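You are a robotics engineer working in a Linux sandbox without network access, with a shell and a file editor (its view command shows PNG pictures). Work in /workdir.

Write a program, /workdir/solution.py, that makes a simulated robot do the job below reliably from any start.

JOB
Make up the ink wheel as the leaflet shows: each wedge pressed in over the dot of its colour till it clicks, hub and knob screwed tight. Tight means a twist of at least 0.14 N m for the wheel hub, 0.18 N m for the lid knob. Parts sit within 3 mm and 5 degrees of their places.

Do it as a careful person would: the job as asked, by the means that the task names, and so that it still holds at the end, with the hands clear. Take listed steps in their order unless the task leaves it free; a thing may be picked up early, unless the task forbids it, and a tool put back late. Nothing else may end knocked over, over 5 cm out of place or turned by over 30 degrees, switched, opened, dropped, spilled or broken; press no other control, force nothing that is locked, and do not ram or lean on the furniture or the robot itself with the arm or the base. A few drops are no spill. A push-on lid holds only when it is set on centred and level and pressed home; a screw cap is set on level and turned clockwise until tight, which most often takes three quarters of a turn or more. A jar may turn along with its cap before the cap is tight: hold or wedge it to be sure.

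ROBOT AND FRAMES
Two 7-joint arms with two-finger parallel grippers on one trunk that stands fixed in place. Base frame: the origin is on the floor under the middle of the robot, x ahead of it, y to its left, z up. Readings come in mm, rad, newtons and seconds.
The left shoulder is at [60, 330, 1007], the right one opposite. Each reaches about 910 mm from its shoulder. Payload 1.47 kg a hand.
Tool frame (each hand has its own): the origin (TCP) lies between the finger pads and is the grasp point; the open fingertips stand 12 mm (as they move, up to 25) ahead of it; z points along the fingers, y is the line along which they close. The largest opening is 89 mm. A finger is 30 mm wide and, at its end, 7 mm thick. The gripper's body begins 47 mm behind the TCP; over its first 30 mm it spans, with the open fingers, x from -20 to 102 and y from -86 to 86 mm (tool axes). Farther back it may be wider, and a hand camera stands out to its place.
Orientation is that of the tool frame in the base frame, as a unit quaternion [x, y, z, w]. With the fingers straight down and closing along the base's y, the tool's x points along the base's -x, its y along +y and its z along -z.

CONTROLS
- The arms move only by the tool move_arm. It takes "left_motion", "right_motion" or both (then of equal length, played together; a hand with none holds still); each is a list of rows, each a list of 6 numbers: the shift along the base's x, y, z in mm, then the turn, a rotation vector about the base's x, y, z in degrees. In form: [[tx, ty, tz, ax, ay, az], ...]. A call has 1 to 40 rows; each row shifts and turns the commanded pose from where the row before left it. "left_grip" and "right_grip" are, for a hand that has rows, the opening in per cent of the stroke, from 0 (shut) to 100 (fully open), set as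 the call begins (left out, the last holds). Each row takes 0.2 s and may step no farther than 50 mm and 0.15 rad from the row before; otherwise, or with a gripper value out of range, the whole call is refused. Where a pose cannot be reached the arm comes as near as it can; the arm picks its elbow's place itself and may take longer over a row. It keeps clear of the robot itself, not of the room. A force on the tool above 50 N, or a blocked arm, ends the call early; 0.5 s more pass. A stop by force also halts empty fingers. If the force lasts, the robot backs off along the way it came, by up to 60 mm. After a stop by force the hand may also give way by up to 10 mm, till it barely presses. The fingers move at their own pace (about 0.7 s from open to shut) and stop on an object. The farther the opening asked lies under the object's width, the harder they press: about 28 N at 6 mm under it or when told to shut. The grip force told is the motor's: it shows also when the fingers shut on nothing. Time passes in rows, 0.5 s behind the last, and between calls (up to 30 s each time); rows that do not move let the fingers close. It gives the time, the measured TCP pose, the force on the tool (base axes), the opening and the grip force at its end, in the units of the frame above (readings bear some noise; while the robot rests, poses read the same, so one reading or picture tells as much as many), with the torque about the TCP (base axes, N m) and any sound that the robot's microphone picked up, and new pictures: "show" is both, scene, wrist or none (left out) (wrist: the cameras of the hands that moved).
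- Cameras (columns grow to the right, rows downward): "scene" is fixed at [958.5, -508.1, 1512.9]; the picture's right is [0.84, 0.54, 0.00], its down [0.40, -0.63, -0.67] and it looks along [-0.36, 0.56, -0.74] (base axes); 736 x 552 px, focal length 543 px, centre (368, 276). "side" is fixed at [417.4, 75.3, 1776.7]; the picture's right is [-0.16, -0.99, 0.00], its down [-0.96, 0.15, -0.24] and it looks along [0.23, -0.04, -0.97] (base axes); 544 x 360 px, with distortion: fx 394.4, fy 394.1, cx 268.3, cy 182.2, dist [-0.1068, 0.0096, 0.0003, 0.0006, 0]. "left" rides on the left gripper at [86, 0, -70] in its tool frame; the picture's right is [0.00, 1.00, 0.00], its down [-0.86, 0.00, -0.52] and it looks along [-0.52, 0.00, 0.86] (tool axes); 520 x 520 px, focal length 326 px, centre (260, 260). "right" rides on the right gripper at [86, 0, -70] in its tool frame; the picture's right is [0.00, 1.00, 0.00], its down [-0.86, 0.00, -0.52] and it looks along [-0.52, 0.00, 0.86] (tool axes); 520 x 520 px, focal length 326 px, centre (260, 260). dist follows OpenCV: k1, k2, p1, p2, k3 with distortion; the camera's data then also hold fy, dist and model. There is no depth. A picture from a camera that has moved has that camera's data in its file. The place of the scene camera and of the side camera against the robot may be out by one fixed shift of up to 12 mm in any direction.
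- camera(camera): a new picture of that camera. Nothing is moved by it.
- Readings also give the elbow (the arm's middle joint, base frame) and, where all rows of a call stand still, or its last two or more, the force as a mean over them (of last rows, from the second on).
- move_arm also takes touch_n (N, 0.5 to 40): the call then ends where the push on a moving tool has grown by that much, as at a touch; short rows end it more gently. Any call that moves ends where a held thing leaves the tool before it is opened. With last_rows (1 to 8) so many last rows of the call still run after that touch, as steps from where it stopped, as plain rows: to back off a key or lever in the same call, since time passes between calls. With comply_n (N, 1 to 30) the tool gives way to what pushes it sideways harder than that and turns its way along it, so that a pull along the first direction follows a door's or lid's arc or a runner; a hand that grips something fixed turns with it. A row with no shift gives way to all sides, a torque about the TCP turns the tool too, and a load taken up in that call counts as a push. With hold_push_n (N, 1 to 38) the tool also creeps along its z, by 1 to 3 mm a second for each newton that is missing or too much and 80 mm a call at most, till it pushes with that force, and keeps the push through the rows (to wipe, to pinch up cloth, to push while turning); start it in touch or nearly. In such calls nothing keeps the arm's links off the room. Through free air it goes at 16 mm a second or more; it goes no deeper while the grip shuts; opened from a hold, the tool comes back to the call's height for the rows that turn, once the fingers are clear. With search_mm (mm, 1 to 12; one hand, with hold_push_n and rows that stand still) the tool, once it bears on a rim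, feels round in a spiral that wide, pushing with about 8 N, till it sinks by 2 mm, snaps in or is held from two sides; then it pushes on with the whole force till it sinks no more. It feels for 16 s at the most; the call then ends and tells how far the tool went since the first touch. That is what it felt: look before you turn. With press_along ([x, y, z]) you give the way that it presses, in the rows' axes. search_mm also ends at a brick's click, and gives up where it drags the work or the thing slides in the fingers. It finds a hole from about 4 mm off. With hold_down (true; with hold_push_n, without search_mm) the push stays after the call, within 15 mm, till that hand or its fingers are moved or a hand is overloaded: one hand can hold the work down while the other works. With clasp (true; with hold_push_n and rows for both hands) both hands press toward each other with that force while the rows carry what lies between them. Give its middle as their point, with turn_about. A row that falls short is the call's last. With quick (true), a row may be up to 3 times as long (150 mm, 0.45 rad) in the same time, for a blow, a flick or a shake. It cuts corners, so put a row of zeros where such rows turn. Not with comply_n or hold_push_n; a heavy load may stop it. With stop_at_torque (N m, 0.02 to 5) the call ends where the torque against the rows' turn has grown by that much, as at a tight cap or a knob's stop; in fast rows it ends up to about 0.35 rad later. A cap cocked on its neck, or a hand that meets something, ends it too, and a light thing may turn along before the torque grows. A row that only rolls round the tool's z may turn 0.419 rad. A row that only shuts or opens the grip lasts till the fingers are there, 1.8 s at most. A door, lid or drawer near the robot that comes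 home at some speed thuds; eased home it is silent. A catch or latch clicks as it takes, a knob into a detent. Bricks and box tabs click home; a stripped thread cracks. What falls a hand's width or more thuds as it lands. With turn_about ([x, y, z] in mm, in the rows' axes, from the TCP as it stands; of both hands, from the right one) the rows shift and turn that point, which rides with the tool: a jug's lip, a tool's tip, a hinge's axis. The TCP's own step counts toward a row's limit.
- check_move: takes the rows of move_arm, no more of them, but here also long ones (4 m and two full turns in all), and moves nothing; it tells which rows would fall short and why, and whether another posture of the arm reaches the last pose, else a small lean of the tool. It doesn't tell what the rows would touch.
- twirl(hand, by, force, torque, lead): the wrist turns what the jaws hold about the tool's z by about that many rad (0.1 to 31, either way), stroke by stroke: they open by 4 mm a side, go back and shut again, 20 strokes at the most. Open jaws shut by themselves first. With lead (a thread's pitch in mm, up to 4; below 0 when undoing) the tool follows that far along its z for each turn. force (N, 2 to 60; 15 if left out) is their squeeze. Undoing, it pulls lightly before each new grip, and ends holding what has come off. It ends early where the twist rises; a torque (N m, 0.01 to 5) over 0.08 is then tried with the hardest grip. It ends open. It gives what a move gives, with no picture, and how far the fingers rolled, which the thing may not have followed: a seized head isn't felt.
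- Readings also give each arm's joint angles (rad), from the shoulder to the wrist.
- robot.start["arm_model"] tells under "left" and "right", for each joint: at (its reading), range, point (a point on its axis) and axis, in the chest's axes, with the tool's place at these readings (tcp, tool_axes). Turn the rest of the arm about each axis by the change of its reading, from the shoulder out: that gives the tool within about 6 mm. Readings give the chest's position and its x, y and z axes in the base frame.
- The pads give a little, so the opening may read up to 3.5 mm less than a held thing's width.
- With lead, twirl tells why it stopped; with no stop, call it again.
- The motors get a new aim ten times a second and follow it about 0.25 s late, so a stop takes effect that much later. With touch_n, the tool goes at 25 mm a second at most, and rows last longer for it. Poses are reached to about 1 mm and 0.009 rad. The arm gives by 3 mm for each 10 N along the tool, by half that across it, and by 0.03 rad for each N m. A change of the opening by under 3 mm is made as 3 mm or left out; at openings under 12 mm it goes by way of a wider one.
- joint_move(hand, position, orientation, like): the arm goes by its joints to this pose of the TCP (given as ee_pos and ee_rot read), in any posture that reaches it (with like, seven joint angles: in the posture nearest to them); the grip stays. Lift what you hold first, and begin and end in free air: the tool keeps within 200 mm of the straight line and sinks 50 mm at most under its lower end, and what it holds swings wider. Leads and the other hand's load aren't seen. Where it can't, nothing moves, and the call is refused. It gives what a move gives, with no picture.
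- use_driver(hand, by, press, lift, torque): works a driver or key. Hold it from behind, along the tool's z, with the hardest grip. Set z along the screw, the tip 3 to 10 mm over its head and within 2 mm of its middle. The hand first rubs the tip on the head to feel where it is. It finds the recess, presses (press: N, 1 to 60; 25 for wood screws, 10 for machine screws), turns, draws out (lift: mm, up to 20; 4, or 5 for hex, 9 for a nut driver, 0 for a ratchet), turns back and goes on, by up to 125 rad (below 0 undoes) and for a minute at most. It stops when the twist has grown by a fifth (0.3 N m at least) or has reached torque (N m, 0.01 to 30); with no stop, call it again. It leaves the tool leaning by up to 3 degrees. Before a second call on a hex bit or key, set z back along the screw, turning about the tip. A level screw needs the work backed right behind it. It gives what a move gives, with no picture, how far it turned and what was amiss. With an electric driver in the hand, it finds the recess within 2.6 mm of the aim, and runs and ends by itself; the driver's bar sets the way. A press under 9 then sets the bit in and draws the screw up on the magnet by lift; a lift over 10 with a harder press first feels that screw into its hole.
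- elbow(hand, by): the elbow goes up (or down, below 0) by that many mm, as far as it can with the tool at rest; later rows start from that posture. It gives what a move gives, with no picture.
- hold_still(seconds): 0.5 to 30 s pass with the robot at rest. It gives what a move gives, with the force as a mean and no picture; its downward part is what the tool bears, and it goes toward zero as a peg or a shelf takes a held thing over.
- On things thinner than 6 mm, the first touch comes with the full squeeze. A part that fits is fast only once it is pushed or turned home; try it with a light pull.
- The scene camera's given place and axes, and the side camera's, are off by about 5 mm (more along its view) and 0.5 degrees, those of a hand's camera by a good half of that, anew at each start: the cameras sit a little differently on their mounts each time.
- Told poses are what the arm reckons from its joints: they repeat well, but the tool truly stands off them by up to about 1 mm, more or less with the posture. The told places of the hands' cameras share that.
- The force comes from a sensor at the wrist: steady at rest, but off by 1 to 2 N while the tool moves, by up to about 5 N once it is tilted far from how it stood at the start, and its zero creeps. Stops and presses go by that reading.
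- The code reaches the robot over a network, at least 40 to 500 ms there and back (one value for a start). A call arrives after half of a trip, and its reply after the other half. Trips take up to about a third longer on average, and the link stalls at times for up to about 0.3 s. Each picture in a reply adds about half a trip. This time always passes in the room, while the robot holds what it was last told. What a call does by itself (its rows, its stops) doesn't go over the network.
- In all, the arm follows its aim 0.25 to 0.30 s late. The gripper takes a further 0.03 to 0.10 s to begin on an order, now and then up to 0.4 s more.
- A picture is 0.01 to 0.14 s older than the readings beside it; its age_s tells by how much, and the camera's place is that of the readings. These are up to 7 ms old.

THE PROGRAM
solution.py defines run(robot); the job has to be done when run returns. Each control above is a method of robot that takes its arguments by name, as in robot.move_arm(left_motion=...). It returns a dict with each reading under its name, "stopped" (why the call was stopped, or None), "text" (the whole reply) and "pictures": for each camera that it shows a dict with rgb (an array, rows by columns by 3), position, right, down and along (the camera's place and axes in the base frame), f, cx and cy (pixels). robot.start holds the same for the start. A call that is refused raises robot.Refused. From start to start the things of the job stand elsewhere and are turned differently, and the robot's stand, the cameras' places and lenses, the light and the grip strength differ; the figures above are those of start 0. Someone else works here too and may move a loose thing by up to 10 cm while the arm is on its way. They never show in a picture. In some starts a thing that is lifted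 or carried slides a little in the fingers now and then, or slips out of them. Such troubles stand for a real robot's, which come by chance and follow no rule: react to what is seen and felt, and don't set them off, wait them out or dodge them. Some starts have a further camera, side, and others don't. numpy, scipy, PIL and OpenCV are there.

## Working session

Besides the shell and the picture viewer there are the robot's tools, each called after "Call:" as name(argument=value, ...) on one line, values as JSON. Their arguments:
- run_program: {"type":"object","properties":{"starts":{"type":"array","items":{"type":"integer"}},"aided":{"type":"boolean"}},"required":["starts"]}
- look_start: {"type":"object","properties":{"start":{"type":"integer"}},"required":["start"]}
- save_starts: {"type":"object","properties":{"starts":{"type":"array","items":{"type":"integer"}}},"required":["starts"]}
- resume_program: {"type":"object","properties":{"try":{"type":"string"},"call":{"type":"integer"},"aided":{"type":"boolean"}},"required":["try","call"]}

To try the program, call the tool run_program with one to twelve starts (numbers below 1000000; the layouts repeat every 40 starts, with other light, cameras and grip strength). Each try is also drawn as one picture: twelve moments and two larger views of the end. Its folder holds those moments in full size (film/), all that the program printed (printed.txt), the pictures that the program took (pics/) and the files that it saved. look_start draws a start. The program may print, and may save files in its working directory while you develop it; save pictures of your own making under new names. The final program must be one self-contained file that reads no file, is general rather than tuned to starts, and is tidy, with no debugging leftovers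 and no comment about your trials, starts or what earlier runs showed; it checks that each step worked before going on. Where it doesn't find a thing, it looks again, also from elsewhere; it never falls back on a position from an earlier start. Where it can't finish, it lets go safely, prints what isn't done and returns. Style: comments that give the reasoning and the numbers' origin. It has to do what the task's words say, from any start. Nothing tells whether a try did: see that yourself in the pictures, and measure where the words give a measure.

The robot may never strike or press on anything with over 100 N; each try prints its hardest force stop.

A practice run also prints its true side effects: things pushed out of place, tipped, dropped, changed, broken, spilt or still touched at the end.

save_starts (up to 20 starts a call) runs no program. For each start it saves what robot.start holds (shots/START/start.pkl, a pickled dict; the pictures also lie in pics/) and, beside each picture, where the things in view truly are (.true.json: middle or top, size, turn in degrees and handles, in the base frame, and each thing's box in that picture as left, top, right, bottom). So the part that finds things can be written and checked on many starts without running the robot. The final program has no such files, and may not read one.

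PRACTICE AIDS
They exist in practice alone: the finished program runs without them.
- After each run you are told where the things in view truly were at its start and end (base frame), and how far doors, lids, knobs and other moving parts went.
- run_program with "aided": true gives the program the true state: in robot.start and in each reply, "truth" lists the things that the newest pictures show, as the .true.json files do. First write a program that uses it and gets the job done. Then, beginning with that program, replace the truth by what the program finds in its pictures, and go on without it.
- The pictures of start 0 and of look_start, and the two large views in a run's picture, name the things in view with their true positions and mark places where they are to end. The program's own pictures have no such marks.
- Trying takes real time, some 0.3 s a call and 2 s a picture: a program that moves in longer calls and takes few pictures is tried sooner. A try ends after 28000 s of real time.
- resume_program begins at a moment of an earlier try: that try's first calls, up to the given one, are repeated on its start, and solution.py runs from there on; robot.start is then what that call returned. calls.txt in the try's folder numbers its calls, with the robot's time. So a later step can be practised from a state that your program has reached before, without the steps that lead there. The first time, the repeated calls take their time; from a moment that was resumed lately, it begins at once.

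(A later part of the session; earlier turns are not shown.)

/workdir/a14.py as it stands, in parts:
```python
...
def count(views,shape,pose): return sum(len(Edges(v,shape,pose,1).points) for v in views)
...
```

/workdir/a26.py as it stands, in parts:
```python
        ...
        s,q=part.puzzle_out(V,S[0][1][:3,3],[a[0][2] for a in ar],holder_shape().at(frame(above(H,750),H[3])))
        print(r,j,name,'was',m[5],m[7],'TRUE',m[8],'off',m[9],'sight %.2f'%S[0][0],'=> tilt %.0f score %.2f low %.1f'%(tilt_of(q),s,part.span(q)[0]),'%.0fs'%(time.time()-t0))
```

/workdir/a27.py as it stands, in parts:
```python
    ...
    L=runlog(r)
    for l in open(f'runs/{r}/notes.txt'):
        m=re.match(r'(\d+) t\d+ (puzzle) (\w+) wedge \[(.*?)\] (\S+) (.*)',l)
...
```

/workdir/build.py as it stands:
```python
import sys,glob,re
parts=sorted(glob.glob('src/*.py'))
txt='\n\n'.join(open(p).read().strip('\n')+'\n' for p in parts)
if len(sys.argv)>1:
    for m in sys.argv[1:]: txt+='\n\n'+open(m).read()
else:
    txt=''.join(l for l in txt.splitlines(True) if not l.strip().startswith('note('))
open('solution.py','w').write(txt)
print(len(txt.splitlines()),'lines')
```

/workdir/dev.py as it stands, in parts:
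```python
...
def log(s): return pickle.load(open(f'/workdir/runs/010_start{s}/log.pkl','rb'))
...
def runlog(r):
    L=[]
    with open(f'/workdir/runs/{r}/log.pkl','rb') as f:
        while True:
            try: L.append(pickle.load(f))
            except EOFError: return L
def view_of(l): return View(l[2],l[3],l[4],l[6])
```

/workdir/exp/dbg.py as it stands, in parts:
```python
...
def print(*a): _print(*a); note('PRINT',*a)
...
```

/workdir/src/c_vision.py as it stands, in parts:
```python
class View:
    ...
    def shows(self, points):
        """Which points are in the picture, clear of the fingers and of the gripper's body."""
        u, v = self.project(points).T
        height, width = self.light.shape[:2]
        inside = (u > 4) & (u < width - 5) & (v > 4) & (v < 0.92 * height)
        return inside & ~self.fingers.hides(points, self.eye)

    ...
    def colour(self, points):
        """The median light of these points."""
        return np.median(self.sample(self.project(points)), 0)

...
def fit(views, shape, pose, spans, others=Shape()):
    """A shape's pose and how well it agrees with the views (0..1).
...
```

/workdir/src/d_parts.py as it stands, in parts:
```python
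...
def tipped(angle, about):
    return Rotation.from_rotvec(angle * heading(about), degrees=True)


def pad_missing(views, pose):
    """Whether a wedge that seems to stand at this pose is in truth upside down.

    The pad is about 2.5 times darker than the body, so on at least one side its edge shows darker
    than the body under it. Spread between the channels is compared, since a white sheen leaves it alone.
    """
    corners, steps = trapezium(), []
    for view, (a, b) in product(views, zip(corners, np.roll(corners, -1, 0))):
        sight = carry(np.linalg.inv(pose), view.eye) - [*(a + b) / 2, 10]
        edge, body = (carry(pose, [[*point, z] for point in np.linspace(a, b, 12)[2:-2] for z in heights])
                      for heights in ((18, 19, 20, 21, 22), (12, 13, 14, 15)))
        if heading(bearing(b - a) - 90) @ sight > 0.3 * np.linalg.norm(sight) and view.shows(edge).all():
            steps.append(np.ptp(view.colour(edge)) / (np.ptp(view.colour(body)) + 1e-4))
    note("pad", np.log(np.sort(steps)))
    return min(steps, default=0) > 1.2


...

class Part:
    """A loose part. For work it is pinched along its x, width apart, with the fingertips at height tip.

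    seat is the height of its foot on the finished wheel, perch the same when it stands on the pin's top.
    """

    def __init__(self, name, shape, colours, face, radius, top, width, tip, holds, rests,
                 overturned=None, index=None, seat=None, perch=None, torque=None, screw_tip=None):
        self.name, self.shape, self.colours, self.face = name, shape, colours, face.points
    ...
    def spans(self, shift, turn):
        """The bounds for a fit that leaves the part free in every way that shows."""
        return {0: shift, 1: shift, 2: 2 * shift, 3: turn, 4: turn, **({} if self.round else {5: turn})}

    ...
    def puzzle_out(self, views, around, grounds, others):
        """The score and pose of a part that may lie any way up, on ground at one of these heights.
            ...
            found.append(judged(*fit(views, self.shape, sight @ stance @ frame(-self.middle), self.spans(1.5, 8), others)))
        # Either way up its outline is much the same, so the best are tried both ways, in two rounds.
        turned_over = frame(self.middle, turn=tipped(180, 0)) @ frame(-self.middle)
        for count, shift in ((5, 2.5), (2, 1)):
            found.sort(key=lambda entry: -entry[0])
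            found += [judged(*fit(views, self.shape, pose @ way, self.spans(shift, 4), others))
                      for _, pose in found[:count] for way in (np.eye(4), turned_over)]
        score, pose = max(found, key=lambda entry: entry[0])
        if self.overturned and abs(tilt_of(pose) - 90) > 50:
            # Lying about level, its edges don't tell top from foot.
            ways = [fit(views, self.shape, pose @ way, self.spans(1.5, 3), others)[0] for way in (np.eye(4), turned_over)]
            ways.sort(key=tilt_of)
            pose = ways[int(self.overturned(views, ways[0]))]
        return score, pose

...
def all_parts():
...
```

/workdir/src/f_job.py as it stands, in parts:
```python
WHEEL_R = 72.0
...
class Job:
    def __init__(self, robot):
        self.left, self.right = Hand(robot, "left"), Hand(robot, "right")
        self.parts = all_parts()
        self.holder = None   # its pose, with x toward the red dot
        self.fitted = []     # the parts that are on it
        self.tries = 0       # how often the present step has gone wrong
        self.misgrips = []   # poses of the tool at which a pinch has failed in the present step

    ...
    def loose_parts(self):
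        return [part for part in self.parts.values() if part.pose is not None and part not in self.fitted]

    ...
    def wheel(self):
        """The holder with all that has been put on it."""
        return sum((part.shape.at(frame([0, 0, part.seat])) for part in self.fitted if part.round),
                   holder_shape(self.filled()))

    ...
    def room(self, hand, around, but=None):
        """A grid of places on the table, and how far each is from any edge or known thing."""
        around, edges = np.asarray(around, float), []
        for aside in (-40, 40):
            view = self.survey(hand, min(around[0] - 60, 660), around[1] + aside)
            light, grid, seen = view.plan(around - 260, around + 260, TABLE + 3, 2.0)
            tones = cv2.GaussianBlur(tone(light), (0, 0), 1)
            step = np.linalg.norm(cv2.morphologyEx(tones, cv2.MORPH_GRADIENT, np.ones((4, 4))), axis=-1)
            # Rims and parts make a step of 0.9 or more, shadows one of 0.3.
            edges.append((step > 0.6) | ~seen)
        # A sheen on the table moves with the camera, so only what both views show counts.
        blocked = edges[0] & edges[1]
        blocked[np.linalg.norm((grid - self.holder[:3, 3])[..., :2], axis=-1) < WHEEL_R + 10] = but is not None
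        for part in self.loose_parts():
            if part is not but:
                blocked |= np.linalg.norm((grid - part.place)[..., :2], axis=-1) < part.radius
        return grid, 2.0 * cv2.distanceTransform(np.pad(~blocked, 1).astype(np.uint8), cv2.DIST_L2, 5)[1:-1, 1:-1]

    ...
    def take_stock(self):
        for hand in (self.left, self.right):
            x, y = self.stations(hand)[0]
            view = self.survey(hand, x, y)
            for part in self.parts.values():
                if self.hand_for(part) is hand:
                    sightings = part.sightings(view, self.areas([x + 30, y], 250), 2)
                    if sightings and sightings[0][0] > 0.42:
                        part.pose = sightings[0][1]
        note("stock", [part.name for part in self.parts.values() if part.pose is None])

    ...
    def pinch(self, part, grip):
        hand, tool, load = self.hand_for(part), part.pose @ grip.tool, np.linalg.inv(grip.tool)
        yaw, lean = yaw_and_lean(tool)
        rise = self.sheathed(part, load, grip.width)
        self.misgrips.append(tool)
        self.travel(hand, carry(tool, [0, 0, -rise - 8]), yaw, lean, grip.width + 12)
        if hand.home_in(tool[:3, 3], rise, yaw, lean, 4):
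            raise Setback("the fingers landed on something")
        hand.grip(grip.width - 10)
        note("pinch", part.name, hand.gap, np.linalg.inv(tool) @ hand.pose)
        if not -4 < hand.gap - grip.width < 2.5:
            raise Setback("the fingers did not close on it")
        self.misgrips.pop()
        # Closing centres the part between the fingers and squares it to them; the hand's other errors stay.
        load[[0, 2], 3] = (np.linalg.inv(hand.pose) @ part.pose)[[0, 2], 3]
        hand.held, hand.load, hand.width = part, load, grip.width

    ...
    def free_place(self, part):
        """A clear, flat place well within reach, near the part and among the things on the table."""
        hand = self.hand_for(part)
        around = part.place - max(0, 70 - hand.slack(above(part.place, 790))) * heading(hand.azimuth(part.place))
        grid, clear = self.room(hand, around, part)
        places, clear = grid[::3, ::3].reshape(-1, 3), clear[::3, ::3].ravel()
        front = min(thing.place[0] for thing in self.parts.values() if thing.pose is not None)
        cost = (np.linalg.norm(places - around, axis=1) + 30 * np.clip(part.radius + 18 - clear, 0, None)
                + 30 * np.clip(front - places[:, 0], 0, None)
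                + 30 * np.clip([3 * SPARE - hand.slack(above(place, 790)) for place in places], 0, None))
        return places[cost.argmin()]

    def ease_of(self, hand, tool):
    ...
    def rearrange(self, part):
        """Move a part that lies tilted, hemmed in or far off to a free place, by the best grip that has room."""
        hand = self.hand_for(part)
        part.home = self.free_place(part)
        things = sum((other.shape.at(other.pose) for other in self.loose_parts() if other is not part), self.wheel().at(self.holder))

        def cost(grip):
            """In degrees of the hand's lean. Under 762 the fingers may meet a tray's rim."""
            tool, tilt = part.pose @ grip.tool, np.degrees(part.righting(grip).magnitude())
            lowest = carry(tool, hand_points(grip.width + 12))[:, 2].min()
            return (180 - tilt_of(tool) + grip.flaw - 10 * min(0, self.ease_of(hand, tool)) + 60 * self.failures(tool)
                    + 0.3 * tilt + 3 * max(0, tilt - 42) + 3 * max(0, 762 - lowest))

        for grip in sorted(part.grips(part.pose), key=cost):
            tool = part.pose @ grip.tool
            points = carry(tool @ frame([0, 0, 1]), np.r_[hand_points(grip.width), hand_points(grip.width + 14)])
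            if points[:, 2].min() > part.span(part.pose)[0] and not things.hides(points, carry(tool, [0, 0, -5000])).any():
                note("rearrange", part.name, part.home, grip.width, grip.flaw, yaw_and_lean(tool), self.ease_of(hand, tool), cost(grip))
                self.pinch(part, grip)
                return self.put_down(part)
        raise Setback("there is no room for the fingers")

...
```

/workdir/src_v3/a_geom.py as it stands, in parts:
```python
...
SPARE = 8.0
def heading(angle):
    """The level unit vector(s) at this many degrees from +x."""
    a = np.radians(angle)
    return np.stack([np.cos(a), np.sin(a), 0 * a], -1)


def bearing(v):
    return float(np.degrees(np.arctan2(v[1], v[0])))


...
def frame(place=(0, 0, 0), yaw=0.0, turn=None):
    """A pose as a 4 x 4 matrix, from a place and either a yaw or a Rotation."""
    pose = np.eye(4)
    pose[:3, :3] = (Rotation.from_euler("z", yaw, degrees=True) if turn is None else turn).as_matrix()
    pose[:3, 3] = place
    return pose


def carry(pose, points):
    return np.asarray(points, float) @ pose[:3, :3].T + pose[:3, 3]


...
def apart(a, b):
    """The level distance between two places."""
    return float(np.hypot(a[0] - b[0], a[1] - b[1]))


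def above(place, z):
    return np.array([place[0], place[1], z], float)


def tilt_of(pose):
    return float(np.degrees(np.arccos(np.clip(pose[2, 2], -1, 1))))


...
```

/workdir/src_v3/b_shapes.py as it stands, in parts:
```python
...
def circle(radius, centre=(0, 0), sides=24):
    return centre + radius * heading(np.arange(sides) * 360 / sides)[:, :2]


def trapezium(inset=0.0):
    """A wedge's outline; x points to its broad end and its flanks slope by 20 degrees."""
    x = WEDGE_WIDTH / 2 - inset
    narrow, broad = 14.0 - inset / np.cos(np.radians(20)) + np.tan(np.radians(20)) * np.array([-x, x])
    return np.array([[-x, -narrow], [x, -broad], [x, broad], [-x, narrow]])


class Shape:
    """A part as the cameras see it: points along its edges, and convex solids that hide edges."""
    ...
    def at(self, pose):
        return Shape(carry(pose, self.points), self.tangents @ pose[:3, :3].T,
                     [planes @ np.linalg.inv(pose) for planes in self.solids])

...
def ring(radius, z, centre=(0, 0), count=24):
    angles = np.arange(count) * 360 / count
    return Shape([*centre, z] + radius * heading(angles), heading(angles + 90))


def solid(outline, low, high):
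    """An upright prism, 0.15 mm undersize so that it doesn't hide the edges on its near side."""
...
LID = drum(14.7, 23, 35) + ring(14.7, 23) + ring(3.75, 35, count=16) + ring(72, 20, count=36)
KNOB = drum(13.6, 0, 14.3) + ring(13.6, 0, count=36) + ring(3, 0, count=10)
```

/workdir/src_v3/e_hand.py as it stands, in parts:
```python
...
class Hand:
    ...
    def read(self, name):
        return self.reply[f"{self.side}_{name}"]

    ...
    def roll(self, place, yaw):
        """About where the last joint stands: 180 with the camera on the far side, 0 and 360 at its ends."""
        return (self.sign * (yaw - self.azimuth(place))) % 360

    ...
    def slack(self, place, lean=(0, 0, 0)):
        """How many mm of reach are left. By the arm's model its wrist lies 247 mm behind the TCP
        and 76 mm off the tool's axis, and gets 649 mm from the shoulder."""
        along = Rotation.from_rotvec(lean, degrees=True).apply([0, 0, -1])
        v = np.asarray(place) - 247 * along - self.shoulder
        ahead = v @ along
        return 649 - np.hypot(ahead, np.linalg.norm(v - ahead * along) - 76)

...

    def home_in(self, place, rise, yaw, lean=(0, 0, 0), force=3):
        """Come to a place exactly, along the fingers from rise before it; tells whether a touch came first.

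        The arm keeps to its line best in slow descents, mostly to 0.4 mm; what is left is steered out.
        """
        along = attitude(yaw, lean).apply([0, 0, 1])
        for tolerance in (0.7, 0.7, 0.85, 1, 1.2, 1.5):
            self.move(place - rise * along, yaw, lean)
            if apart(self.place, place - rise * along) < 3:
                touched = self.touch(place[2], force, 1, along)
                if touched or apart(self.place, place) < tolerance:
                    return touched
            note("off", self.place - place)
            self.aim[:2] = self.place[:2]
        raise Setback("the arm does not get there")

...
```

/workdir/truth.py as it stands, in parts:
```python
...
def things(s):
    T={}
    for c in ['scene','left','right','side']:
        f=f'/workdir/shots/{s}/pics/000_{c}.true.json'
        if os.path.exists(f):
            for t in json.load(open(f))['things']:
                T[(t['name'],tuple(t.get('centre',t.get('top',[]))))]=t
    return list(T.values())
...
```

```bash
cd /workdir && grep -vE " lead | holder |jump|stock|mount" runs/026_start6/notes.txt | awk '/===== red flip True/{p=1} /===== knob/{p=0} p' | awk '!/puzzle/ || $0 !~ /off [0-9][0-9][0-9]/' | grep -v inspect | cut -c1-150 | sed 's/array//g; s/00000000*[0-9]*//g; s/99999999*[0-9]*//g' | grep -v -e " off \[" -e "fell short" | tail -34;  grep -A6 "===== knob flip True" runs/026_start6/notes.txt | cut -c1-150
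```

```text
203 t2707 put down red wedge [645.17 568.15 763.96 -85.98] 40.00 (-72., ([ 15.45, -47.55,   0.  ]))
203 t2707 landed [ 1.87 -1.06 -5.69]
208 t2798 pad [0.13 1.41 1.58]
208 t2798 puzzle red wedge [644.52 566.69 751.32 -90.79] 0.95 750.95 0.55 TRUE tilt 180 off 3
210 t2825 rearrange red wedge [582.34 588.7  753.  ] 39.30 18.27 (69.34513083104396, ([ 33.69, -12.7 ,   0.  ])) 23.68 208.57
210 t2825 pinch red wedge 39.10 [-1.21 -0.64  0.37  0.19]
210 t2825 put down red wedge [573.38 581.19 774.79 157.67] 79.00 (-140.0, ([ 41.78, -49.79,   0.  ]))
210 t2825 PRINT red it slipped out of the fingers
215 t2880 puzzle red wedge [676.1  544.26 762.51 -62.96] 90.48 749.21 0.47 TRUE tilt 90 off 3
217 t2907 rearrange red wedge [612.91 514.56 753.  ] 20.00 13.35 (-62.79496380928385, ([-1.6 , -1.36, -0.  ])) 56.69 27.45
217 t2907 pinch red wedge 20.30 [ 0.79 -0.33  0.42  0.13]
217 t2907 put down red wedge [605.63 512.19 763.96 -85.98] 40.00 (-72., ([ 15.45, -47.55,   0.  ]))
217 t2907 landed [-0.    0.58 -5.82]
222 t2982 pad [0.08 0.32 1.06]
222 t2982 puzzle red wedge [602.32 511.37 750.74 -91.21] 0.55 750.59 0.57 TRUE tilt 180 off 3
224 t3014 rearrange red wedge [540.3  533.36 753.  ] 38.00 8.00 (178.53381299044864, ([ 0.77, 29.99,  0.  ])) 11.02 193.74
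224 t3014 pinch red wedge 38.00 [0.42 0.21 1.72 0.22]
224 t3014 put down red wedge [531.18 525.71 776.03 -50.  ] 91.00 (-140.0, ([ 37.92, -45.2 ,   0.  ]))
224 t3014 landed [-0.04  0.   -5.13]
229 t3094 puzzle red wedge [529.04 525.44 763.22 -47.84] 91.81 749.53 0.37 TRUE tilt 90 off 2
231 t3122 rearrange red wedge [581.1 576.8 753. ] 20.00 13.35 (131.5290756427513, ([-2.69,  0.03,  0.  ])) 83.70 28.05
231 t3122 pinch red wedge 20.90 [-0.37 -0.41 -0.12  0.09]
231 t3122 put down red wedge [574.61 572.74 763.96 135.98] 40.00 (-58., ([ 26.5, -42.4,   0. ]))
231 t3122 landed [ 0.48  0.77 -5.63]
236 t3201 pad [0.07 1.24 1.28]
236 t3201 puzzle red wedge [572.63 571.83 751.3  140.86] 0.09 751.27 0.53 TRUE tilt 180 off 3
238 t3229 rearrange red wedge [558.85 509.72 753.  ] 38.00 8.00 (50.82349478852366, ([ 27.91, -22.74,   0.  ])) 1.01 190.93
238 t3229 pinch red wedge 38.00 [ 0.43 -0.12  2.09  0.16]
238 t3229 put down red wedge [547.05 509.72 775.57 -90.  ] 82.00 (180.0, ([ -0., -62.,  -0.]))
238 t3229 PRINT red it slipped out of the fingers
238 t3229 ===== red flip False
256 t3388 PRINT red the red wedge is not to be seen
274 t3487 PRINT red the red wedge is not to be seen
292 t3580 PRINT red the red wedge is not to be seen
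292 t3580 ===== knob flip True
292 t3580 jump right [ 400. -400. 1000.] [ 0.3 -0.6  0.2] [-0.195, -0.44, -0.009, 2.368, -0.002, 1.21, 0.0] []
292 t3580 jump right [ 610.43 -228.01  930.  ] [-0.03  1.21 -0.1 ] [0.166, 0.333, 0.023, 1.717, -0.007, 1.096, 0.007] []
293 t3595 fell short right [ 537.74 -151.54  847.1 ] [-0.54 -2.46  0.5 ] 206.20 275.06 [0.456, 0.279, -0.105, 2.054, 0.033, 0.81, 1.63] [0.1, -0.6, -0
294 t3605 inspect lid knob [ 549.7  -194.66  754.17    0.  ] 0.31 0.60 0.56
297 t3618 hole [0.98 0.88 0.85 0.77 0.85]
297 t3618 puzzle lid knob [ 549.71 -194.74  754.58  -40.07] 0.33 754.50 0.60 TRUE tilt 0 off 3
```

View /workdir/runs/026_start24/film.png

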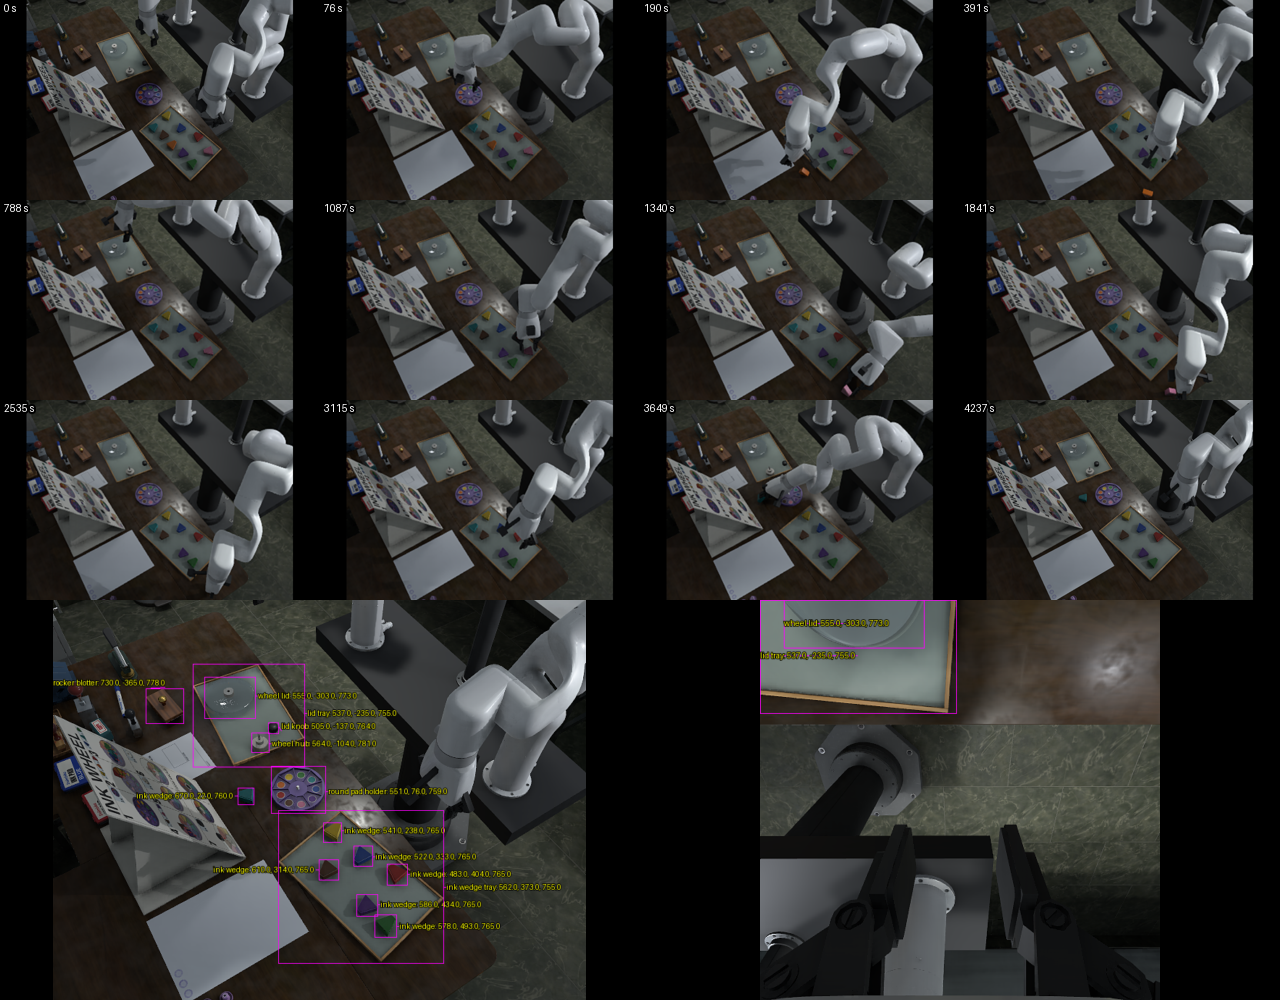

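```bash
cd /workdir && python3 - <<'E'
def sub(f,a,b,n=1):
    s=open(f).read(); assert s.count(a)>=1,(f,a); assert n!=1 or s.count(a)==1,(f,a,s.count(a)); open(f,'w').write(s.replace(a,b))
d='src/d_parts.py'; f='src/f_job.py'; e='src/e_hand.py'; b='src/b_shapes.py'
s=open(d).read(); i=s.index('def pad_missing'); j=s.index('class Part:')
s=s[:i]+'''def faces(view, pose, point, normal):
    """Whether a view looks at a face of a part from over 17 degrees above that face."""
    sight = carry(np.linalg.inv(pose), view.eye) - point
    return sight @ normal > 0.3 * np.linalg.norm(sight) and view.shows(carry(pose, [point]))[0]


def pad_missing(views, pose):
    """Whether a wedge that seems to stand about level at this pose is in truth upside down.

    The pad is 2.5 times darker than the body. So the sides' upper edge is on average no brighter than
    their middle, and upside down about twice as bright. A white sheen leaves the channels' spread alone.
    """
    corners, steps = trapezium(), []
    for view, (a, b) in product(views, zip(corners, np.roll(corners, -1, 0))):
        if faces(view, pose, [*(a + b) / 2, 15], heading(bearing(b - a) - 90)):
            edge, middle = (view.colour(carry(pose, [[*point, z] for point in np.linspace(a, b, 12)[2:-2] for z in heights]))
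                            for heights in (range(18, 23), range(12, 16)))
            steps.append(np.log((np.ptp(edge) + 1e-4) / (np.ptp(middle) + 1e-4)))
    note("pad", np.sort(steps))
    return tilt_of(pose) < 40 and len(steps) > 1 and np.mean(steps) > 0.25


def hole_shows(views, pose):
    """Whether the end of the knob that seems to be its top at this pose has the hole, which is quite black."""
    hole, rest = (carry(pose, ring(radius, 14.3).points) for radius in (1.2, 7))
    shares = [view.colour(hole).sum() / (view.colour(rest).sum() + 1e-5) for view in views if faces(view, pose, [0, 0, 14.3], [0, 0, 1])]
    note("hole", np.array(shares))
    return min(shares, default=1) < 0.4


'''+s[j:]
open(d,'w').write(s)
sub(d,'''        if self.overturned and abs(tilt_of(pose) - 90) > 50:
            # Lying about level, its edges don't tell top from foot.
            ways = [fit(views, self.shape, pose @ way, self.spans(1.5, 3), others)[0] for way in (np.eye(4), turned_over)]
            ways.sort(key=tilt_of)
            pose = ways[int(self.overturned(views, ways[0]))]
''','''        if self.overturned:
            other, _ = fit(views, self.shape, pose @ turned_over, self.spans(1.5, 3), others)
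            if tilt_of(pose) > 140:
                pose, other = other, pose
            if self.overturned(views, pose):
                pose = other
''')
sub(b,'''KNOB = drum''','''LID_PLATE = solid(circle(72), 0, 23)  # clear, so it is in the fingers' way but not in the camera's
KNOB = drum''')
sub(f,'''if other is not part), self.wheel().at(self.holder))
''','''if other is not part), self.wheel().at(self.holder))
        lid = self.parts["lid"]
        if lid is not part and lid.pose is not None:
            things += LID_PLATE.at(lid.pose)
''')
sub(e,'''lean=(0, 0, 0), force=3):
        """Come to a place exactly''','''lean=(0, 0, 0), force=3, tolerance=0.7):
        """Come to a place exactly''')
sub(e,'''        for tolerance in (0.7, 0.7, 0.85, 1, 1.2, 1.5):''','''        for allowance in (1, 1, 1.2, 1.4, 1.7, 2.1):''')
sub(e,'''apart(self.place, place) < tolerance:''','''apart(self.place, place) < allowance * tolerance:''')
sub(f,'''hand.home_in(tool[:3, 3], rise, yaw, lean, 4):''','''hand.home_in(tool[:3, 3], rise, yaw, lean, 4, 1.2):''')
sub(f,'''        self.tries = 0   ''','''        self.stock = []      # where the parts stood at first
        self.tries = 0   ''')
sub(f,'''        note("stock",''','''        self.stock = [part.place[:2] for part in self.loose_parts()]
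        note("stock",''')
sub(f,'''        blocked[np.linalg.norm((grid - self.holder[:3, 3])[..., :2], axis=-1) < WHEEL_R + 10] = but is not None
        for part in self.loose_parts():
            if part is not but:
                blocked |= np.linalg.norm((grid - part.place)[..., :2], axis=-1) < part.radius
''','''        things = {part: (part.place, part.radius) for part in self.loose_parts()}
        things[None] = self.holder[:3, 3], WHEEL_R + 6
        place, radius = things.pop(but)
        blocked &= np.linalg.norm((grid - place)[..., :2], axis=-1) > radius + 4
        for place, radius in things.values():
            blocked |= np.linalg.norm((grid - place)[..., :2], axis=-1) < radius
''')
sub(f,'''"""A grid of places on the table, and how far each is from any edge or known thing."""''','''"""A grid of places on the table, and how far each is from any edge or thing but one part (None: the holder)."""''')
sub(f,'''        """A clear, flat place well within reach, near the part and among the things on the table."""''','''        """A clear, flat place well within reach and near the part.

        The table's edge hardly shows against the floor, so the place lies between those where things have stood.
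        """''')
sub(f,'''        front = min(thing.place[0] for thing in self.parts.values() if thing.pose is not None)
        cost = (np.linalg.norm(places - around, axis=1) + 30 * np.clip(part.radius + 18 - clear, 0, None)
                + 30 * np.clip(front - places[:, 0], 0, None)
                + 30 * np.clip([3 * SPARE - hand.slack(above(place, 790)) for place in places], 0, None))
        return places[cost.argmin()]
''','''        outline = cv2.convexHull(np.float32(self.stock + [self.holder[:2, 3]]))
        wants = [part.radius + 18 - clear, [3 * SPARE - hand.slack(above(place, 790)) for place in places],
                 [-15 - cv2.pointPolygonTest(outline, place[:2], True) for place in places]]
        return places[np.argmin(np.linalg.norm(places - around, axis=1) + 30 * np.clip(wants, 0, None).sum(0))]
''')
E
cat > a29.py <<'E'
exec(open('dev.py').read())
import re
np.set_printoptions(suppress=True,precision=2,linewidth=250)
P=all_parts(); part=P['knob']
def note(*a): print('     ',*a)
T=frame(part.middle, turn=tipped(180, 0)) @ frame(-part.middle)
for r in sys.argv[1:]:
    L=runlog(r)
    for l in open(f'runs/{r}/notes.txt'):
        m=re.match(r'(\d+) t\d+ (puzzle) (lid knob) \[(.*?)\] (\S+) (\S+) (\S+) TRUE tilt (90) off (\d+)',l)
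        if not m or int(m[9])>20: continue
        j=int(m[1]); p=np.array(m[4].split(),float)
        V=[view_of(L[k]) for k in (j-3,j-4,j-2,j-1,j)]
        s,q=part.puzzle_out(V,p[:3],[755],Shape())
        hole_shows(V,q); hole_shows(V,fit(V,KNOB,q@T,part.spans(1.5,3))[0])
        print(r,j,'tilt %.0f score %.2f'%(tilt_of(q),s),'axis',q[:2,2])
E
timeout 550 python3 a29.py 026_start6 026_start12 026_start24
```

```text
      hole [0.99]
      hole [0.99]
      hole [0. 0.]
026_start6 311 tilt 91 score 0.49 axis [-0.99  0.1 ]
      hole [1.05]
      hole [1.05]
      hole [0.]
026_start6 318 tilt 90 score 0.50 axis [-0.99  0.11]
      hole [0.]
      hole [0.98]
      hole [0.]
026_start6 337 tilt 90 score 0.55 axis [1.   0.04]
      hole [0.96]
      hole [0.96]
      hole [0.]
026_start12 150 tilt 91 score 0.51 axis [-0.91 -0.42]
      hole [0.01]
      hole [0.58]
      hole [0.01]
026_start12 176 tilt 90 score 0.57 axis [0.92 0.38]
      hole [0.]
      hole [0.63]
      hole [0.]
026_start12 190 tilt 90 score 0.52 axis [0.85 0.53]
      hole [0.71]
      hole [0.71]
      hole [0.03]
026_start12 204 tilt 89 score 0.52 axis [0.9  0.44]
      hole [0.75]
      hole [0.75]
      hole [0.04]
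026_start12 209 tilt 89 score 0.56 axis [0.9  0.43]
      hole [1.01]
      hole [1.01]
      hole [0.]
026_start24 371 tilt 90 score 0.44 axis [-0.72 -0.69]
      hole [0.]
      hole [0.79]
      hole [0.]
026_start24 390 tilt 90 score 0.49 axis [0.98 0.2 ]
```

```bash
cd /workdir && sed -i 's/return min(shares, default=1) < 0.4/return min(shares, default=1) < 0.25/' src/d_parts.py && python3 build.py exp/dbg.py
```

```text
1612 lines
```

Call:
run_program(starts=[42,43,44,45,47,48])

```text
start 42: the program ran to its end; ended at 1346 s after 637 calls; force stops 0; side effects: none; picture: runs/027_start42/film.png
truly, at the start (base frame, mm): round pad holder middle [744.0, -14.0, 759.0], turned 5.0 degrees; ink wedge middle [639.0, 289.0, 765.0], turned -93.0 degrees; ink wedge middle [731.0, 260.0, 765.0], turned -48.0 degrees; ink wedge middle [618.0, 139.0, 765.0], turned 61.0 degrees; ink wedge middle [725.0, 381.0, 765.0], turned 27.0 degrees; ink wedge middle [734.0, 142.0, 765.0], turned 72.0 degrees; ink wedge middle [637.0, 230.0, 765.0], turned -63.0 degrees; ink wedge middle [716.0, 319.0, 765.0], turned -33.0 degrees; ink wedge middle [602.0, 398.0, 765.0], turned 30.0 degrees; ink wedge middle [720.0, 197.0, 765.0], turned 57.0 degrees; wheel lid middle [667.0, -315.0, 773.0], turned -12.0 degrees; wheel hub middle [662.0, -162.0, 781.0], turned 5.0 degrees; lid knob middle [605.0, -155.0, 764.0], turned 166.0 degrees; lid tray middle [640.0, -285.0, 755.0], turned -87.0 degrees
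truly, at the end (base frame, mm): round pad holder middle [684.0, -9.0, 759.0], turned -20.0 degrees; ink wedge middle [698.0, 32.0, 765.0], turned -20.0 degrees; ink wedge middle [727.0, 15.0, 765.0], turned -19.0 degrees; ink wedge middle [728.0, -13.0, 765.0], turned -19.0 degrees; ink wedge middle [713.0, -49.0, 765.0], turned -20.0 degrees; ink wedge middle [689.0, -56.0, 765.0], turned -20.0 degrees; ink wedge middle [649.0, -42.0, 765.0], turned -20.0 degrees; ink wedge middle [636.0, -21.0, 765.0], turned -20.0 degrees; ink wedge middle [646.0, 16.0, 765.0], turned -19.0 degrees; ink wedge middle [665.0, 37.0, 765.0], turned -19.0 degrees; wheel lid middle [684.0, -10.0, 783.0], turned 64.0 degrees; wheel hub middle [684.0, -9.0, 786.0], turned 77.0 degrees; lid knob middle [684.0, -9.0, 810.0], turned -142.0 degrees; lid tray middle [640.0, -285.0, 755.0], turned -87.0 degrees; ink wedge tray middle [682.0, 263.0, 755.0], turned -88.0 degrees
brown wedge: it slipped out of the fingers
The ink wheel is made up.

start 43: the program ran to its end; ended at 1471 s after 662 calls; force stops 0; side effects: none; picture: runs/027_start43/film.png
truly, at the start (base frame, mm): round pad holder middle [732.0, -63.0, 759.0], turned -155.0 degrees; ink wedge middle [663.0, 269.0, 765.0], turned -94.0 degrees; ink wedge middle [755.0, 237.0, 765.0], turned -49.0 degrees; ink wedge middle [667.0, 144.0, 765.0], turned -4.0 degrees; ink wedge middle [751.0, 358.0, 765.0], turned 26.0 degrees; ink wedge middle [754.0, 120.0, 765.0], turned 71.0 degrees; ink wedge middle [660.0, 210.0, 765.0], turned -64.0 degrees; ink wedge middle [741.0, 297.0, 765.0], turned -34.0 degrees; ink wedge middle [660.0, 336.0, 765.0], turned 11.0 degrees; ink wedge middle [742.0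, 174.0, 765.0], turned 56.0 degrees; wheel lid middle [649.0, -381.0, 773.0], turned -94.0 degrees; wheel hub middle [679.0, -225.0, 781.0], turned -46.0 degrees; lid knob middle [616.0, -233.0, 764.0], turned -94.0 degrees; lid tray middle [651.0, -346.0, 755.0], turned -94.0 degrees
truly, at the end (base frame, mm): round pad holder middle [690.0, -8.0, 759.0], turned -21.0 degrees; ink wedge middle [705.0, 32.0, 765.0], turned -21.0 degrees; ink wedge middle [734.0, 15.0, 765.0], turned -21.0 degrees; ink wedge middle [734.0, -14.0, 765.0], turned -21.0 degrees; ink wedge middle [718.0, -49.0, 765.0], turned -21.0 degrees; ink wedge middle [694.0, -56.0, 765.0], turned -21.0 degrees; ink wedge middle [654.0, -41.0, 765.0], turned -22.0 degrees; ink wedge middle [642.0, -20.0, 765.0], turned -21.0 degrees; ink wedge middle [653.0, 17.0, 765.0], turned -21.0 degrees; ink wedge middle [672.0, 38.0, 765.0], turned -21.0 degrees; wheel lid middle [689.0, -8.0, 783.0], turned 36.0 degrees; wheel hub middle [690.0, -8.0, 786.0], turned 31.0 degrees; lid knob middle [690.0, -8.0, 810.0], turned -41.0 degrees; lid tray middle [651.0, -346.0, 755.0], turned -94.0 degrees; ink wedge tray middle [706.0, 242.0, 755.0], turned -89.0 degrees
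yellow wedge: the holder is not where it was
lid: it slipped out of the fingers
The ink wheel is made up.

start 44: the program ran to its end; ended at 1330 s after 630 calls; force stops 0; side effects: none; picture: runs/027_start44/film.png
truly, at the start (base frame, mm): round pad holder middle [737.0, -137.0, 759.0], turned 75.0 degrees; ink wedge middle [620.0, 187.0, 765.0], turned -97.0 degrees; ink wedge middle [710.0, 150.0, 765.0], turned -52.0 degrees; ink wedge middle [617.0, 62.0, 765.0], turned -7.0 degrees; ink wedge middle [744.0, 289.0, 765.0], turned 133.0 degrees; ink wedge middle [703.0, 33.0, 765.0], turned 68.0 degrees; ink wedge middle [613.0, 128.0, 765.0], turned -67.0 degrees; ink wedge middle [699.0, 211.0, 765.0], turned -37.0 degrees; ink wedge middle [599.0, 254.0, 765.0], turned -95.0 degrees; ink wedge middle [694.0, 88.0, 765.0], turned 53.0 degrees; wheel lid middle [646.0, -451.0, 773.0], turned -111.0 degrees; wheel hub middle [671.0, -309.0, 781.0], turned -152.0 degrees; lid knob middle [586.0, -273.0, 764.0], turned 132.0 degrees; ink wedge tray middle [661.0, 157.0, 755.0], turned -92.0 degrees; lid tray middle [656.0, -412.0, 755.0], turned -85.0 degrees
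truly, at the end (base frame, mm): round pad holder middle [654.0, -84.0, 759.0], turned -17.0 degrees; ink wedge middle [666.0, -42.0, 765.0], turned -17.0 degrees; ink wedge middle [696.0, -57.0, 765.0], turned -17.0 degrees; ink wedge middle [699.0, -86.0, 765.0], turned -17.0 degrees; ink wedge middle [685.0, -122.0, 765.0], turned -17.0 degrees; ink wedge middle [662.0, -131.0, 765.0], turned -17.0 degrees; ink wedge middle [621.0, -118.0, 765.0], turned -17.0 degrees; ink wedge middle [607.0, -98.0, 765.0], turned -17.0 degrees; ink wedge middle [615.0, -61.0, 765.0], turned -17.0 degrees; ink wedge middle [633.0, -38.0, 765.0], turned -16.0 degrees; wheel lid middle [654.0, -84.0, 783.0], turned -22.0 degrees; wheel hub middle [654.0, -84.0, 786.0], turned -58.0 degrees; lid knob middle [654.0, -84.0, 810.0], turned -165.0 degrees; lid tray middle [656.0, -412.0, 755.0], turned -85.0 degrees; ink wedge tray middle [661.0, 157.0, 755.0], turned -92.0 degrees
blue wedge: it slipped out of the fingers
blue wedge: it slipped out of the fingers
The ink wheel is made up.

start 45: the program ran to its end; ended at 1397 s after 621 calls; force stops 0; side effects: none; picture: runs/027_start45/film.png
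truly, at the start (base frame, mm): round pad holder middle [677.0, -5.0, 759.0], turned -116.0 degrees; ink wedge middle [604.0, 340.0, 765.0], turned -1.0 degrees; ink wedge middle [712.0, 289.0, 765.0], turned -50.0 degrees; ink wedge middle [617.0, 170.0, 765.0], turned -69.0 degrees; ink wedge middle [711.0, 410.0, 765.0], turned 25.0 degrees; ink wedge middle [709.0, 171.0, 765.0], turned 70.0 degrees; ink wedge middle [616.0, 263.0, 765.0], turned -65.0 degrees; ink wedge middle [699.0, 349.0, 765.0], turned -35.0 degrees; ink wedge middle [607.0, 430.0, 765.0], turned 137.0 degrees; ink wedge middle [698.0, 226.0, 765.0], turned 55.0 degrees; wheel lid middle [619.0, -362.0, 773.0], turned -100.0 degrees; wheel hub middle [692.0, -210.0, 781.0], turned -92.0 degrees; lid knob middle [629.0, -199.0, 764.0], turned 174.0 degrees
truly, at the end (base frame, mm): round pad holder middle [686.0, 4.0, 759.0], turned -17.0 degrees; ink wedge middle [698.0, 45.0, 765.0], turned -17.0 degrees; ink wedge middle [728.0, 30.0, 765.0], turned -17.0 degrees; ink wedge middle [731.0, 2.0, 765.0], turned -17.0 degrees; ink wedge middle [717.0, -34.0, 765.0], turned -17.0 degrees; ink wedge middle [694.0, -43.0, 765.0], turned -17.0 degrees; ink wedge middle [653.0, -31.0, 765.0], turned -17.0 degrees; ink wedge middle [639.0, -10.0, 765.0], turned -17.0 degrees; ink wedge middle [647.0, 27.0, 765.0], turned -17.0 degrees; ink wedge middle [665.0, 49.0, 765.0], turned -17.0 degrees; wheel lid middle [686.0, 4.0, 783.0], turned -15.0 degrees; wheel hub middle [686.0, 4.0, 786.0], turned -8.0 degrees; lid knob middle [686.0, 4.0, 810.0], turned -121.0 degrees; lid tray middle [647.0, -319.0, 755.0], turned -92.0 degrees; ink wedge tray middle [663.0, 294.0, 755.0], turned -90.0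 degrees
blue wedge: it slipped out of the fingers
The ink wheel is made up.

start 47: the program ran to its end; ended at 1285 s after 603 calls; force stops 0; side effects: none; picture: runs/027_start47/film.png
truly, at the start (base frame, mm): round pad holder middle [638.0, -100.0, 759.0], turned -95.0 degrees; ink wedge middle [610.0, 228.0, 765.0], turned -92.0 degrees; ink wedge middle [703.0, 200.0, 765.0], turned -47.0 degrees; ink wedge middle [619.0, 103.0, 765.0], turned -2.0 degrees; ink wedge middle [694.0, 321.0, 765.0], turned 28.0 degrees; ink wedge middle [707.0, 83.0, 765.0], turned 73.0 degrees; ink wedge middle [609.0, 168.0, 765.0], turned -62.0 degrees; ink wedge middle [686.0, 259.0, 765.0], turned -32.0 degrees; ink wedge middle [604.0, 295.0, 765.0], turned 13.0 degrees; ink wedge middle [693.0, 137.0, 765.0], turned 58.0 degrees; wheel lid middle [567.0, -400.0, 773.0], turned 2.0 degrees; wheel hub middle [651.0, -240.0, 781.0], turned -55.0 degrees; lid knob middle [575.0, -235.0, 764.0], turned -76.0 degrees; ink wedge tray middle [654.0, 202.0, 755.0], turned -87.0 degrees; lid tray middle [598.0, -370.0, 755.0], turned -96.0 degrees
truly, at the end (base frame, mm): round pad holder middle [642.0, -97.0, 759.0], turned -22.0 degrees; ink wedge middle [658.0, -57.0, 765.0], turned -22.0 degrees; ink wedge middle [687.0, -74.0, 765.0], turned -22.0 degrees; ink wedge middle [686.0, -103.0, 765.0], turned -22.0 degrees; ink wedge middle [670.0, -137.0, 765.0], turned -22.0 degrees; ink wedge middle [646.0, -144.0, 765.0], turned -22.0 degrees; ink wedge middle [606.0, -128.0, 765.0], turned -22.0 degrees; ink wedge middle [594.0, -107.0, 765.0], turned -22.0 degrees; ink wedge middle [606.0, -70.0, 765.0], turned -22.0 degrees; ink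 wedge middle [625.0, -50.0, 765.0], turned -21.0 degrees; wheel lid middle [642.0, -97.0, 783.0], turned 82.0 degrees; wheel hub middle [642.0, -97.0, 786.0], turned 24.0 degrees; lid knob middle [642.0, -97.0, 810.0], turned -27.0 degrees; lid tray middle [598.0, -370.0, 755.0], turned -96.0 degrees; ink wedge tray middle [654.0, 202.0, 755.0], turned -87.0 degrees
yellow wedge: it slipped out of the fingers
The ink wheel is made up.

start 48: the program ran to its end; ended at 1645 s after 672 calls; force stops 0; side effects: none; picture: runs/027_start48/film.png
truly, at the start (base frame, mm): round pad holder middle [674.0, -56.0, 759.0], turned 0.0 degrees; ink wedge middle [562.0, 272.0, 765.0], turned -85.0 degrees; ink wedge middle [657.0, 255.0, 765.0], turned -40.0 degrees; ink wedge middle [584.0, 115.0, 765.0], turned -74.0 degrees; ink wedge middle [635.0, 374.0, 765.0], turned 35.0 degrees; ink wedge middle [675.0, 139.0, 765.0], turned 80.0 degrees; ink wedge middle [567.0, 213.0, 765.0], turned -55.0 degrees; ink wedge middle [634.0, 312.0, 765.0], turned -25.0 degrees; ink wedge middle [528.0, 331.0, 765.0], turned -173.0 degrees; ink wedge middle [654.0, 191.0, 765.0], turned 65.0 degrees; wheel lid middle [596.0, -394.0, 773.0], turned -91.0 degrees; wheel hub middle [641.0, -250.0, 781.0], turned -91.0 degrees; lid knob middle [565.0, -222.0, 764.0], turned 177.0 degrees; ink wedge tray middle [608.0, 252.0, 755.0], turned -80.0 degrees; lid tray middle [597.0, -359.0, 755.0], turned -91.0 degrees
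truly, at the end (base frame, mm): round pad holder middle [678.0, -49.0, 759.0], turned -32.0 degrees; ink wedge middle [701.0, -12.0, 765.0], turned -32.0 degrees; ink wedge middle [725.0, -35.0, 765.0], turned -32.0 degrees; ink wedge middle [720.0, -63.0, 765.0], turned -32.0 degrees; ink wedge middle [697.0, -94.0, 765.0], turned -32.0 degrees; ink wedge middle [673.0, -96.0, 765.0], turned -32.0 degrees; ink wedge middle [637.0, -74.0, 765.0], turned -32.0 degrees; ink wedge middle [629.0, -50.0, 765.0], turned -32.0 degrees; ink wedge middle [646.0, -16.0, 765.0], turned -32.0 degrees; ink wedge middle [670.0, 1.0, 765.0], turned -32.0 degrees; wheel lid middle [678.0, -49.0, 783.0], turned -21.0 degrees; wheel hub middle [678.0, -49.0, 786.0], turned -25.0 degrees; lid knob middle [678.0, -49.0, 810.0], turned -141.0 degrees; lid tray middle [597.0, -359.0, 755.0], turned -91.0 degrees; ink wedge tray middle [608.0, 252.0, 755.0], turned -80.0 degrees
pink wedge: it slipped out of the fingers
purple wedge: it slipped out of the fingers
purple wedge: the fingers did not close on it
The ink wheel is made up.
```

```bash
cd /workdir && for s in 42 43 44 45 47 48; do echo "--- $s"; grep -E "PRINT|puzzle|rearrange|tighten|press False|coax|touched|pad|hole" runs/027_start$s/notes.txt | cut -c1-190 | sed 's/array//g; s/00000000*[0-9]*//g; s/99999999*[0-9]*//g'; done
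```

```text
--- 42
25 t303 touched [0.25 0.64 4.4 ]
40 t621 PRINT brown wedge: it slipped out of the fingers
46 t666 pad [-0.47 -0.45 -0.39  0.05]
46 t666 puzzle brown wedge [ 728.45  197.91  754.73 -172.37] 1.42 754.15 0.62 
47 t704 touched [ 0.34 -0.06  1.1 ]
57 t920 tighten 11 [0.   0.18 0.19 0.21] -0.60 28.00 []
64 t1164 tighten 11 [0.   0.14 0.11 0.09 0.13 0.15 0.17 0.19 0.16 0.21 0.21 0.19 0.25] -1.40 27.70 []
64 t1164 PRINT The ink wheel is made up.
--- 43
10 t91 PRINT yellow wedge: the holder is not where it was
20 t153 pad [-0.63 -0.53 -0.42 -0.32]
20 t153 puzzle yellow wedge [665.24 141.04 754.75   6.17] 0.66 754.54 0.64 
38 t524 rearrange teal wedge [682.55 132.92 753.  ] 38.00 0.00 (-88.8719117277085, ([-6.  , -0.12, -0.  ])) 2.46 6.00
59 t984 tighten 11 [0.   0.18 0.2 ] 0.00 27.30 []
61 t1130 PRINT lid: it slipped out of the fingers
67 t1179 puzzle lid [ 650.64 -351.15  754.61  -40.  ] 0.84 753.55 0.49 
72 t1285 tighten 11 [0.   0.15 0.16 0.18 0.19 0.2  0.21 0.2  0.21 0.23 0.22 0.25] -0.20 27.70 []
72 t1285 PRINT The ink wheel is made up.
--- 44
27 t343 PRINT blue wedge: it slipped out of the fingers
33 t388 pad [-0.18  0.02  0.1 ]
33 t388 puzzle blue wedge [620.1  101.24 754.62 173.46] 1.77 753.75 0.63 
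33 t388 PRINT blue wedge: it slipped out of the fingers
39 t458 pad [-0.14 -0.02]
39 t458 puzzle blue wedge [621.9  101.77 754.63 173.5 ] 1.00 754.14 0.66 
64 t928 tighten 11 [0.  0.2] 0.10 27.90 []
72 t1161 tighten 11 [0.   0.13 0.19 0.19 0.19 0.2  0.2  0.21 0.24] -0.80 27.80 []
72 t1161 PRINT The ink wheel is made up.
--- 45
25 t397 PRINT blue wedge: it slipped out of the fingers
31 t449 pad [-0.49 -0.48 -0.1 ]
31 t449 puzzle blue wedge [643.   159.18 754.7  154.64] 2.01 753.91 0.65 
43 t728 touched [ 0.45  0.69 -0.9 ]
46 t790 touched [ 0.93 -0.94  5.2 ]
53 t948 tighten 11 [0.   0.15 0.2  0.17 0.22] -0.20 27.70 []
60 t1218 tighten 11 [0.   0.14 0.15 0.19 0.19 0.23 0.24] -0.10 27.70 []
60 t1218 PRINT The ink wheel is made up.
--- 47
14 t142 PRINT yellow wedge: it slipped out of the fingers
20 t189 pad [-0.59 -0.43 -0.01]
20 t189 puzzle yellow wedge [627.93  54.87 754.61  23.55] 1.20 754.09 0.53 
24 t281 touched [ 0.15 -0.96  4.6 ]
35 t494 touched [-1.03 -0.91  3.1 ]
53 t879 tighten 11 [0.  0.2] 0.00 27.80 []
60 t1111 tighten 11 [0.   0.09 0.13 0.14 0.17 0.18 0.17 0.19 0.22 0.23 0.21 0.22 0.29] -0.80 27.90 []
60 t1111 PRINT The ink wheel is made up.
--- 48
40 t750 PRINT pink wedge: it slipped out of the fingers
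46 t788 pad [-0.79 -0.73]
46 t788 puzzle pink wedge [633.35 -27.22 758.16 149.33] 15.55 752.86 0.56 
46 t788 coax -360.00
48 t902 PRINT purple wedge: it slipped out of the fingers
54 t950 pad [-0.37 -0.31 -0.28  0.07  0.24]
54 t950 puzzle purple wedge [ 634.57  152.66  754.23 -175.8 ] 1.21 753.72 0.57 
54 t950 PRINT purple wedge: the fingers did not close on it
60 t1026 pad [-0.31 -0.2 ]
60 t1026 puzzle purple wedge [ 679.11  210.17  754.32 -174.36] 1.49 753.73 0.57 
65 t1163 tighten 11 [0.   0.15 0.16 0.21] -0.20 28.70 []
72 t1425 tighten 11 [0.   0.08 0.12 0.14 0.16 0.17 0.17 0.18 0.2  0.22 0.21 0.19 0.19 0.2  0.16 0.17] -2.10 28.50 []
72 t1425 tighten 10 [0.   0.2  0.24] 0.00 27.80 []
72 t1425 PRINT The ink wheel is made up.
```

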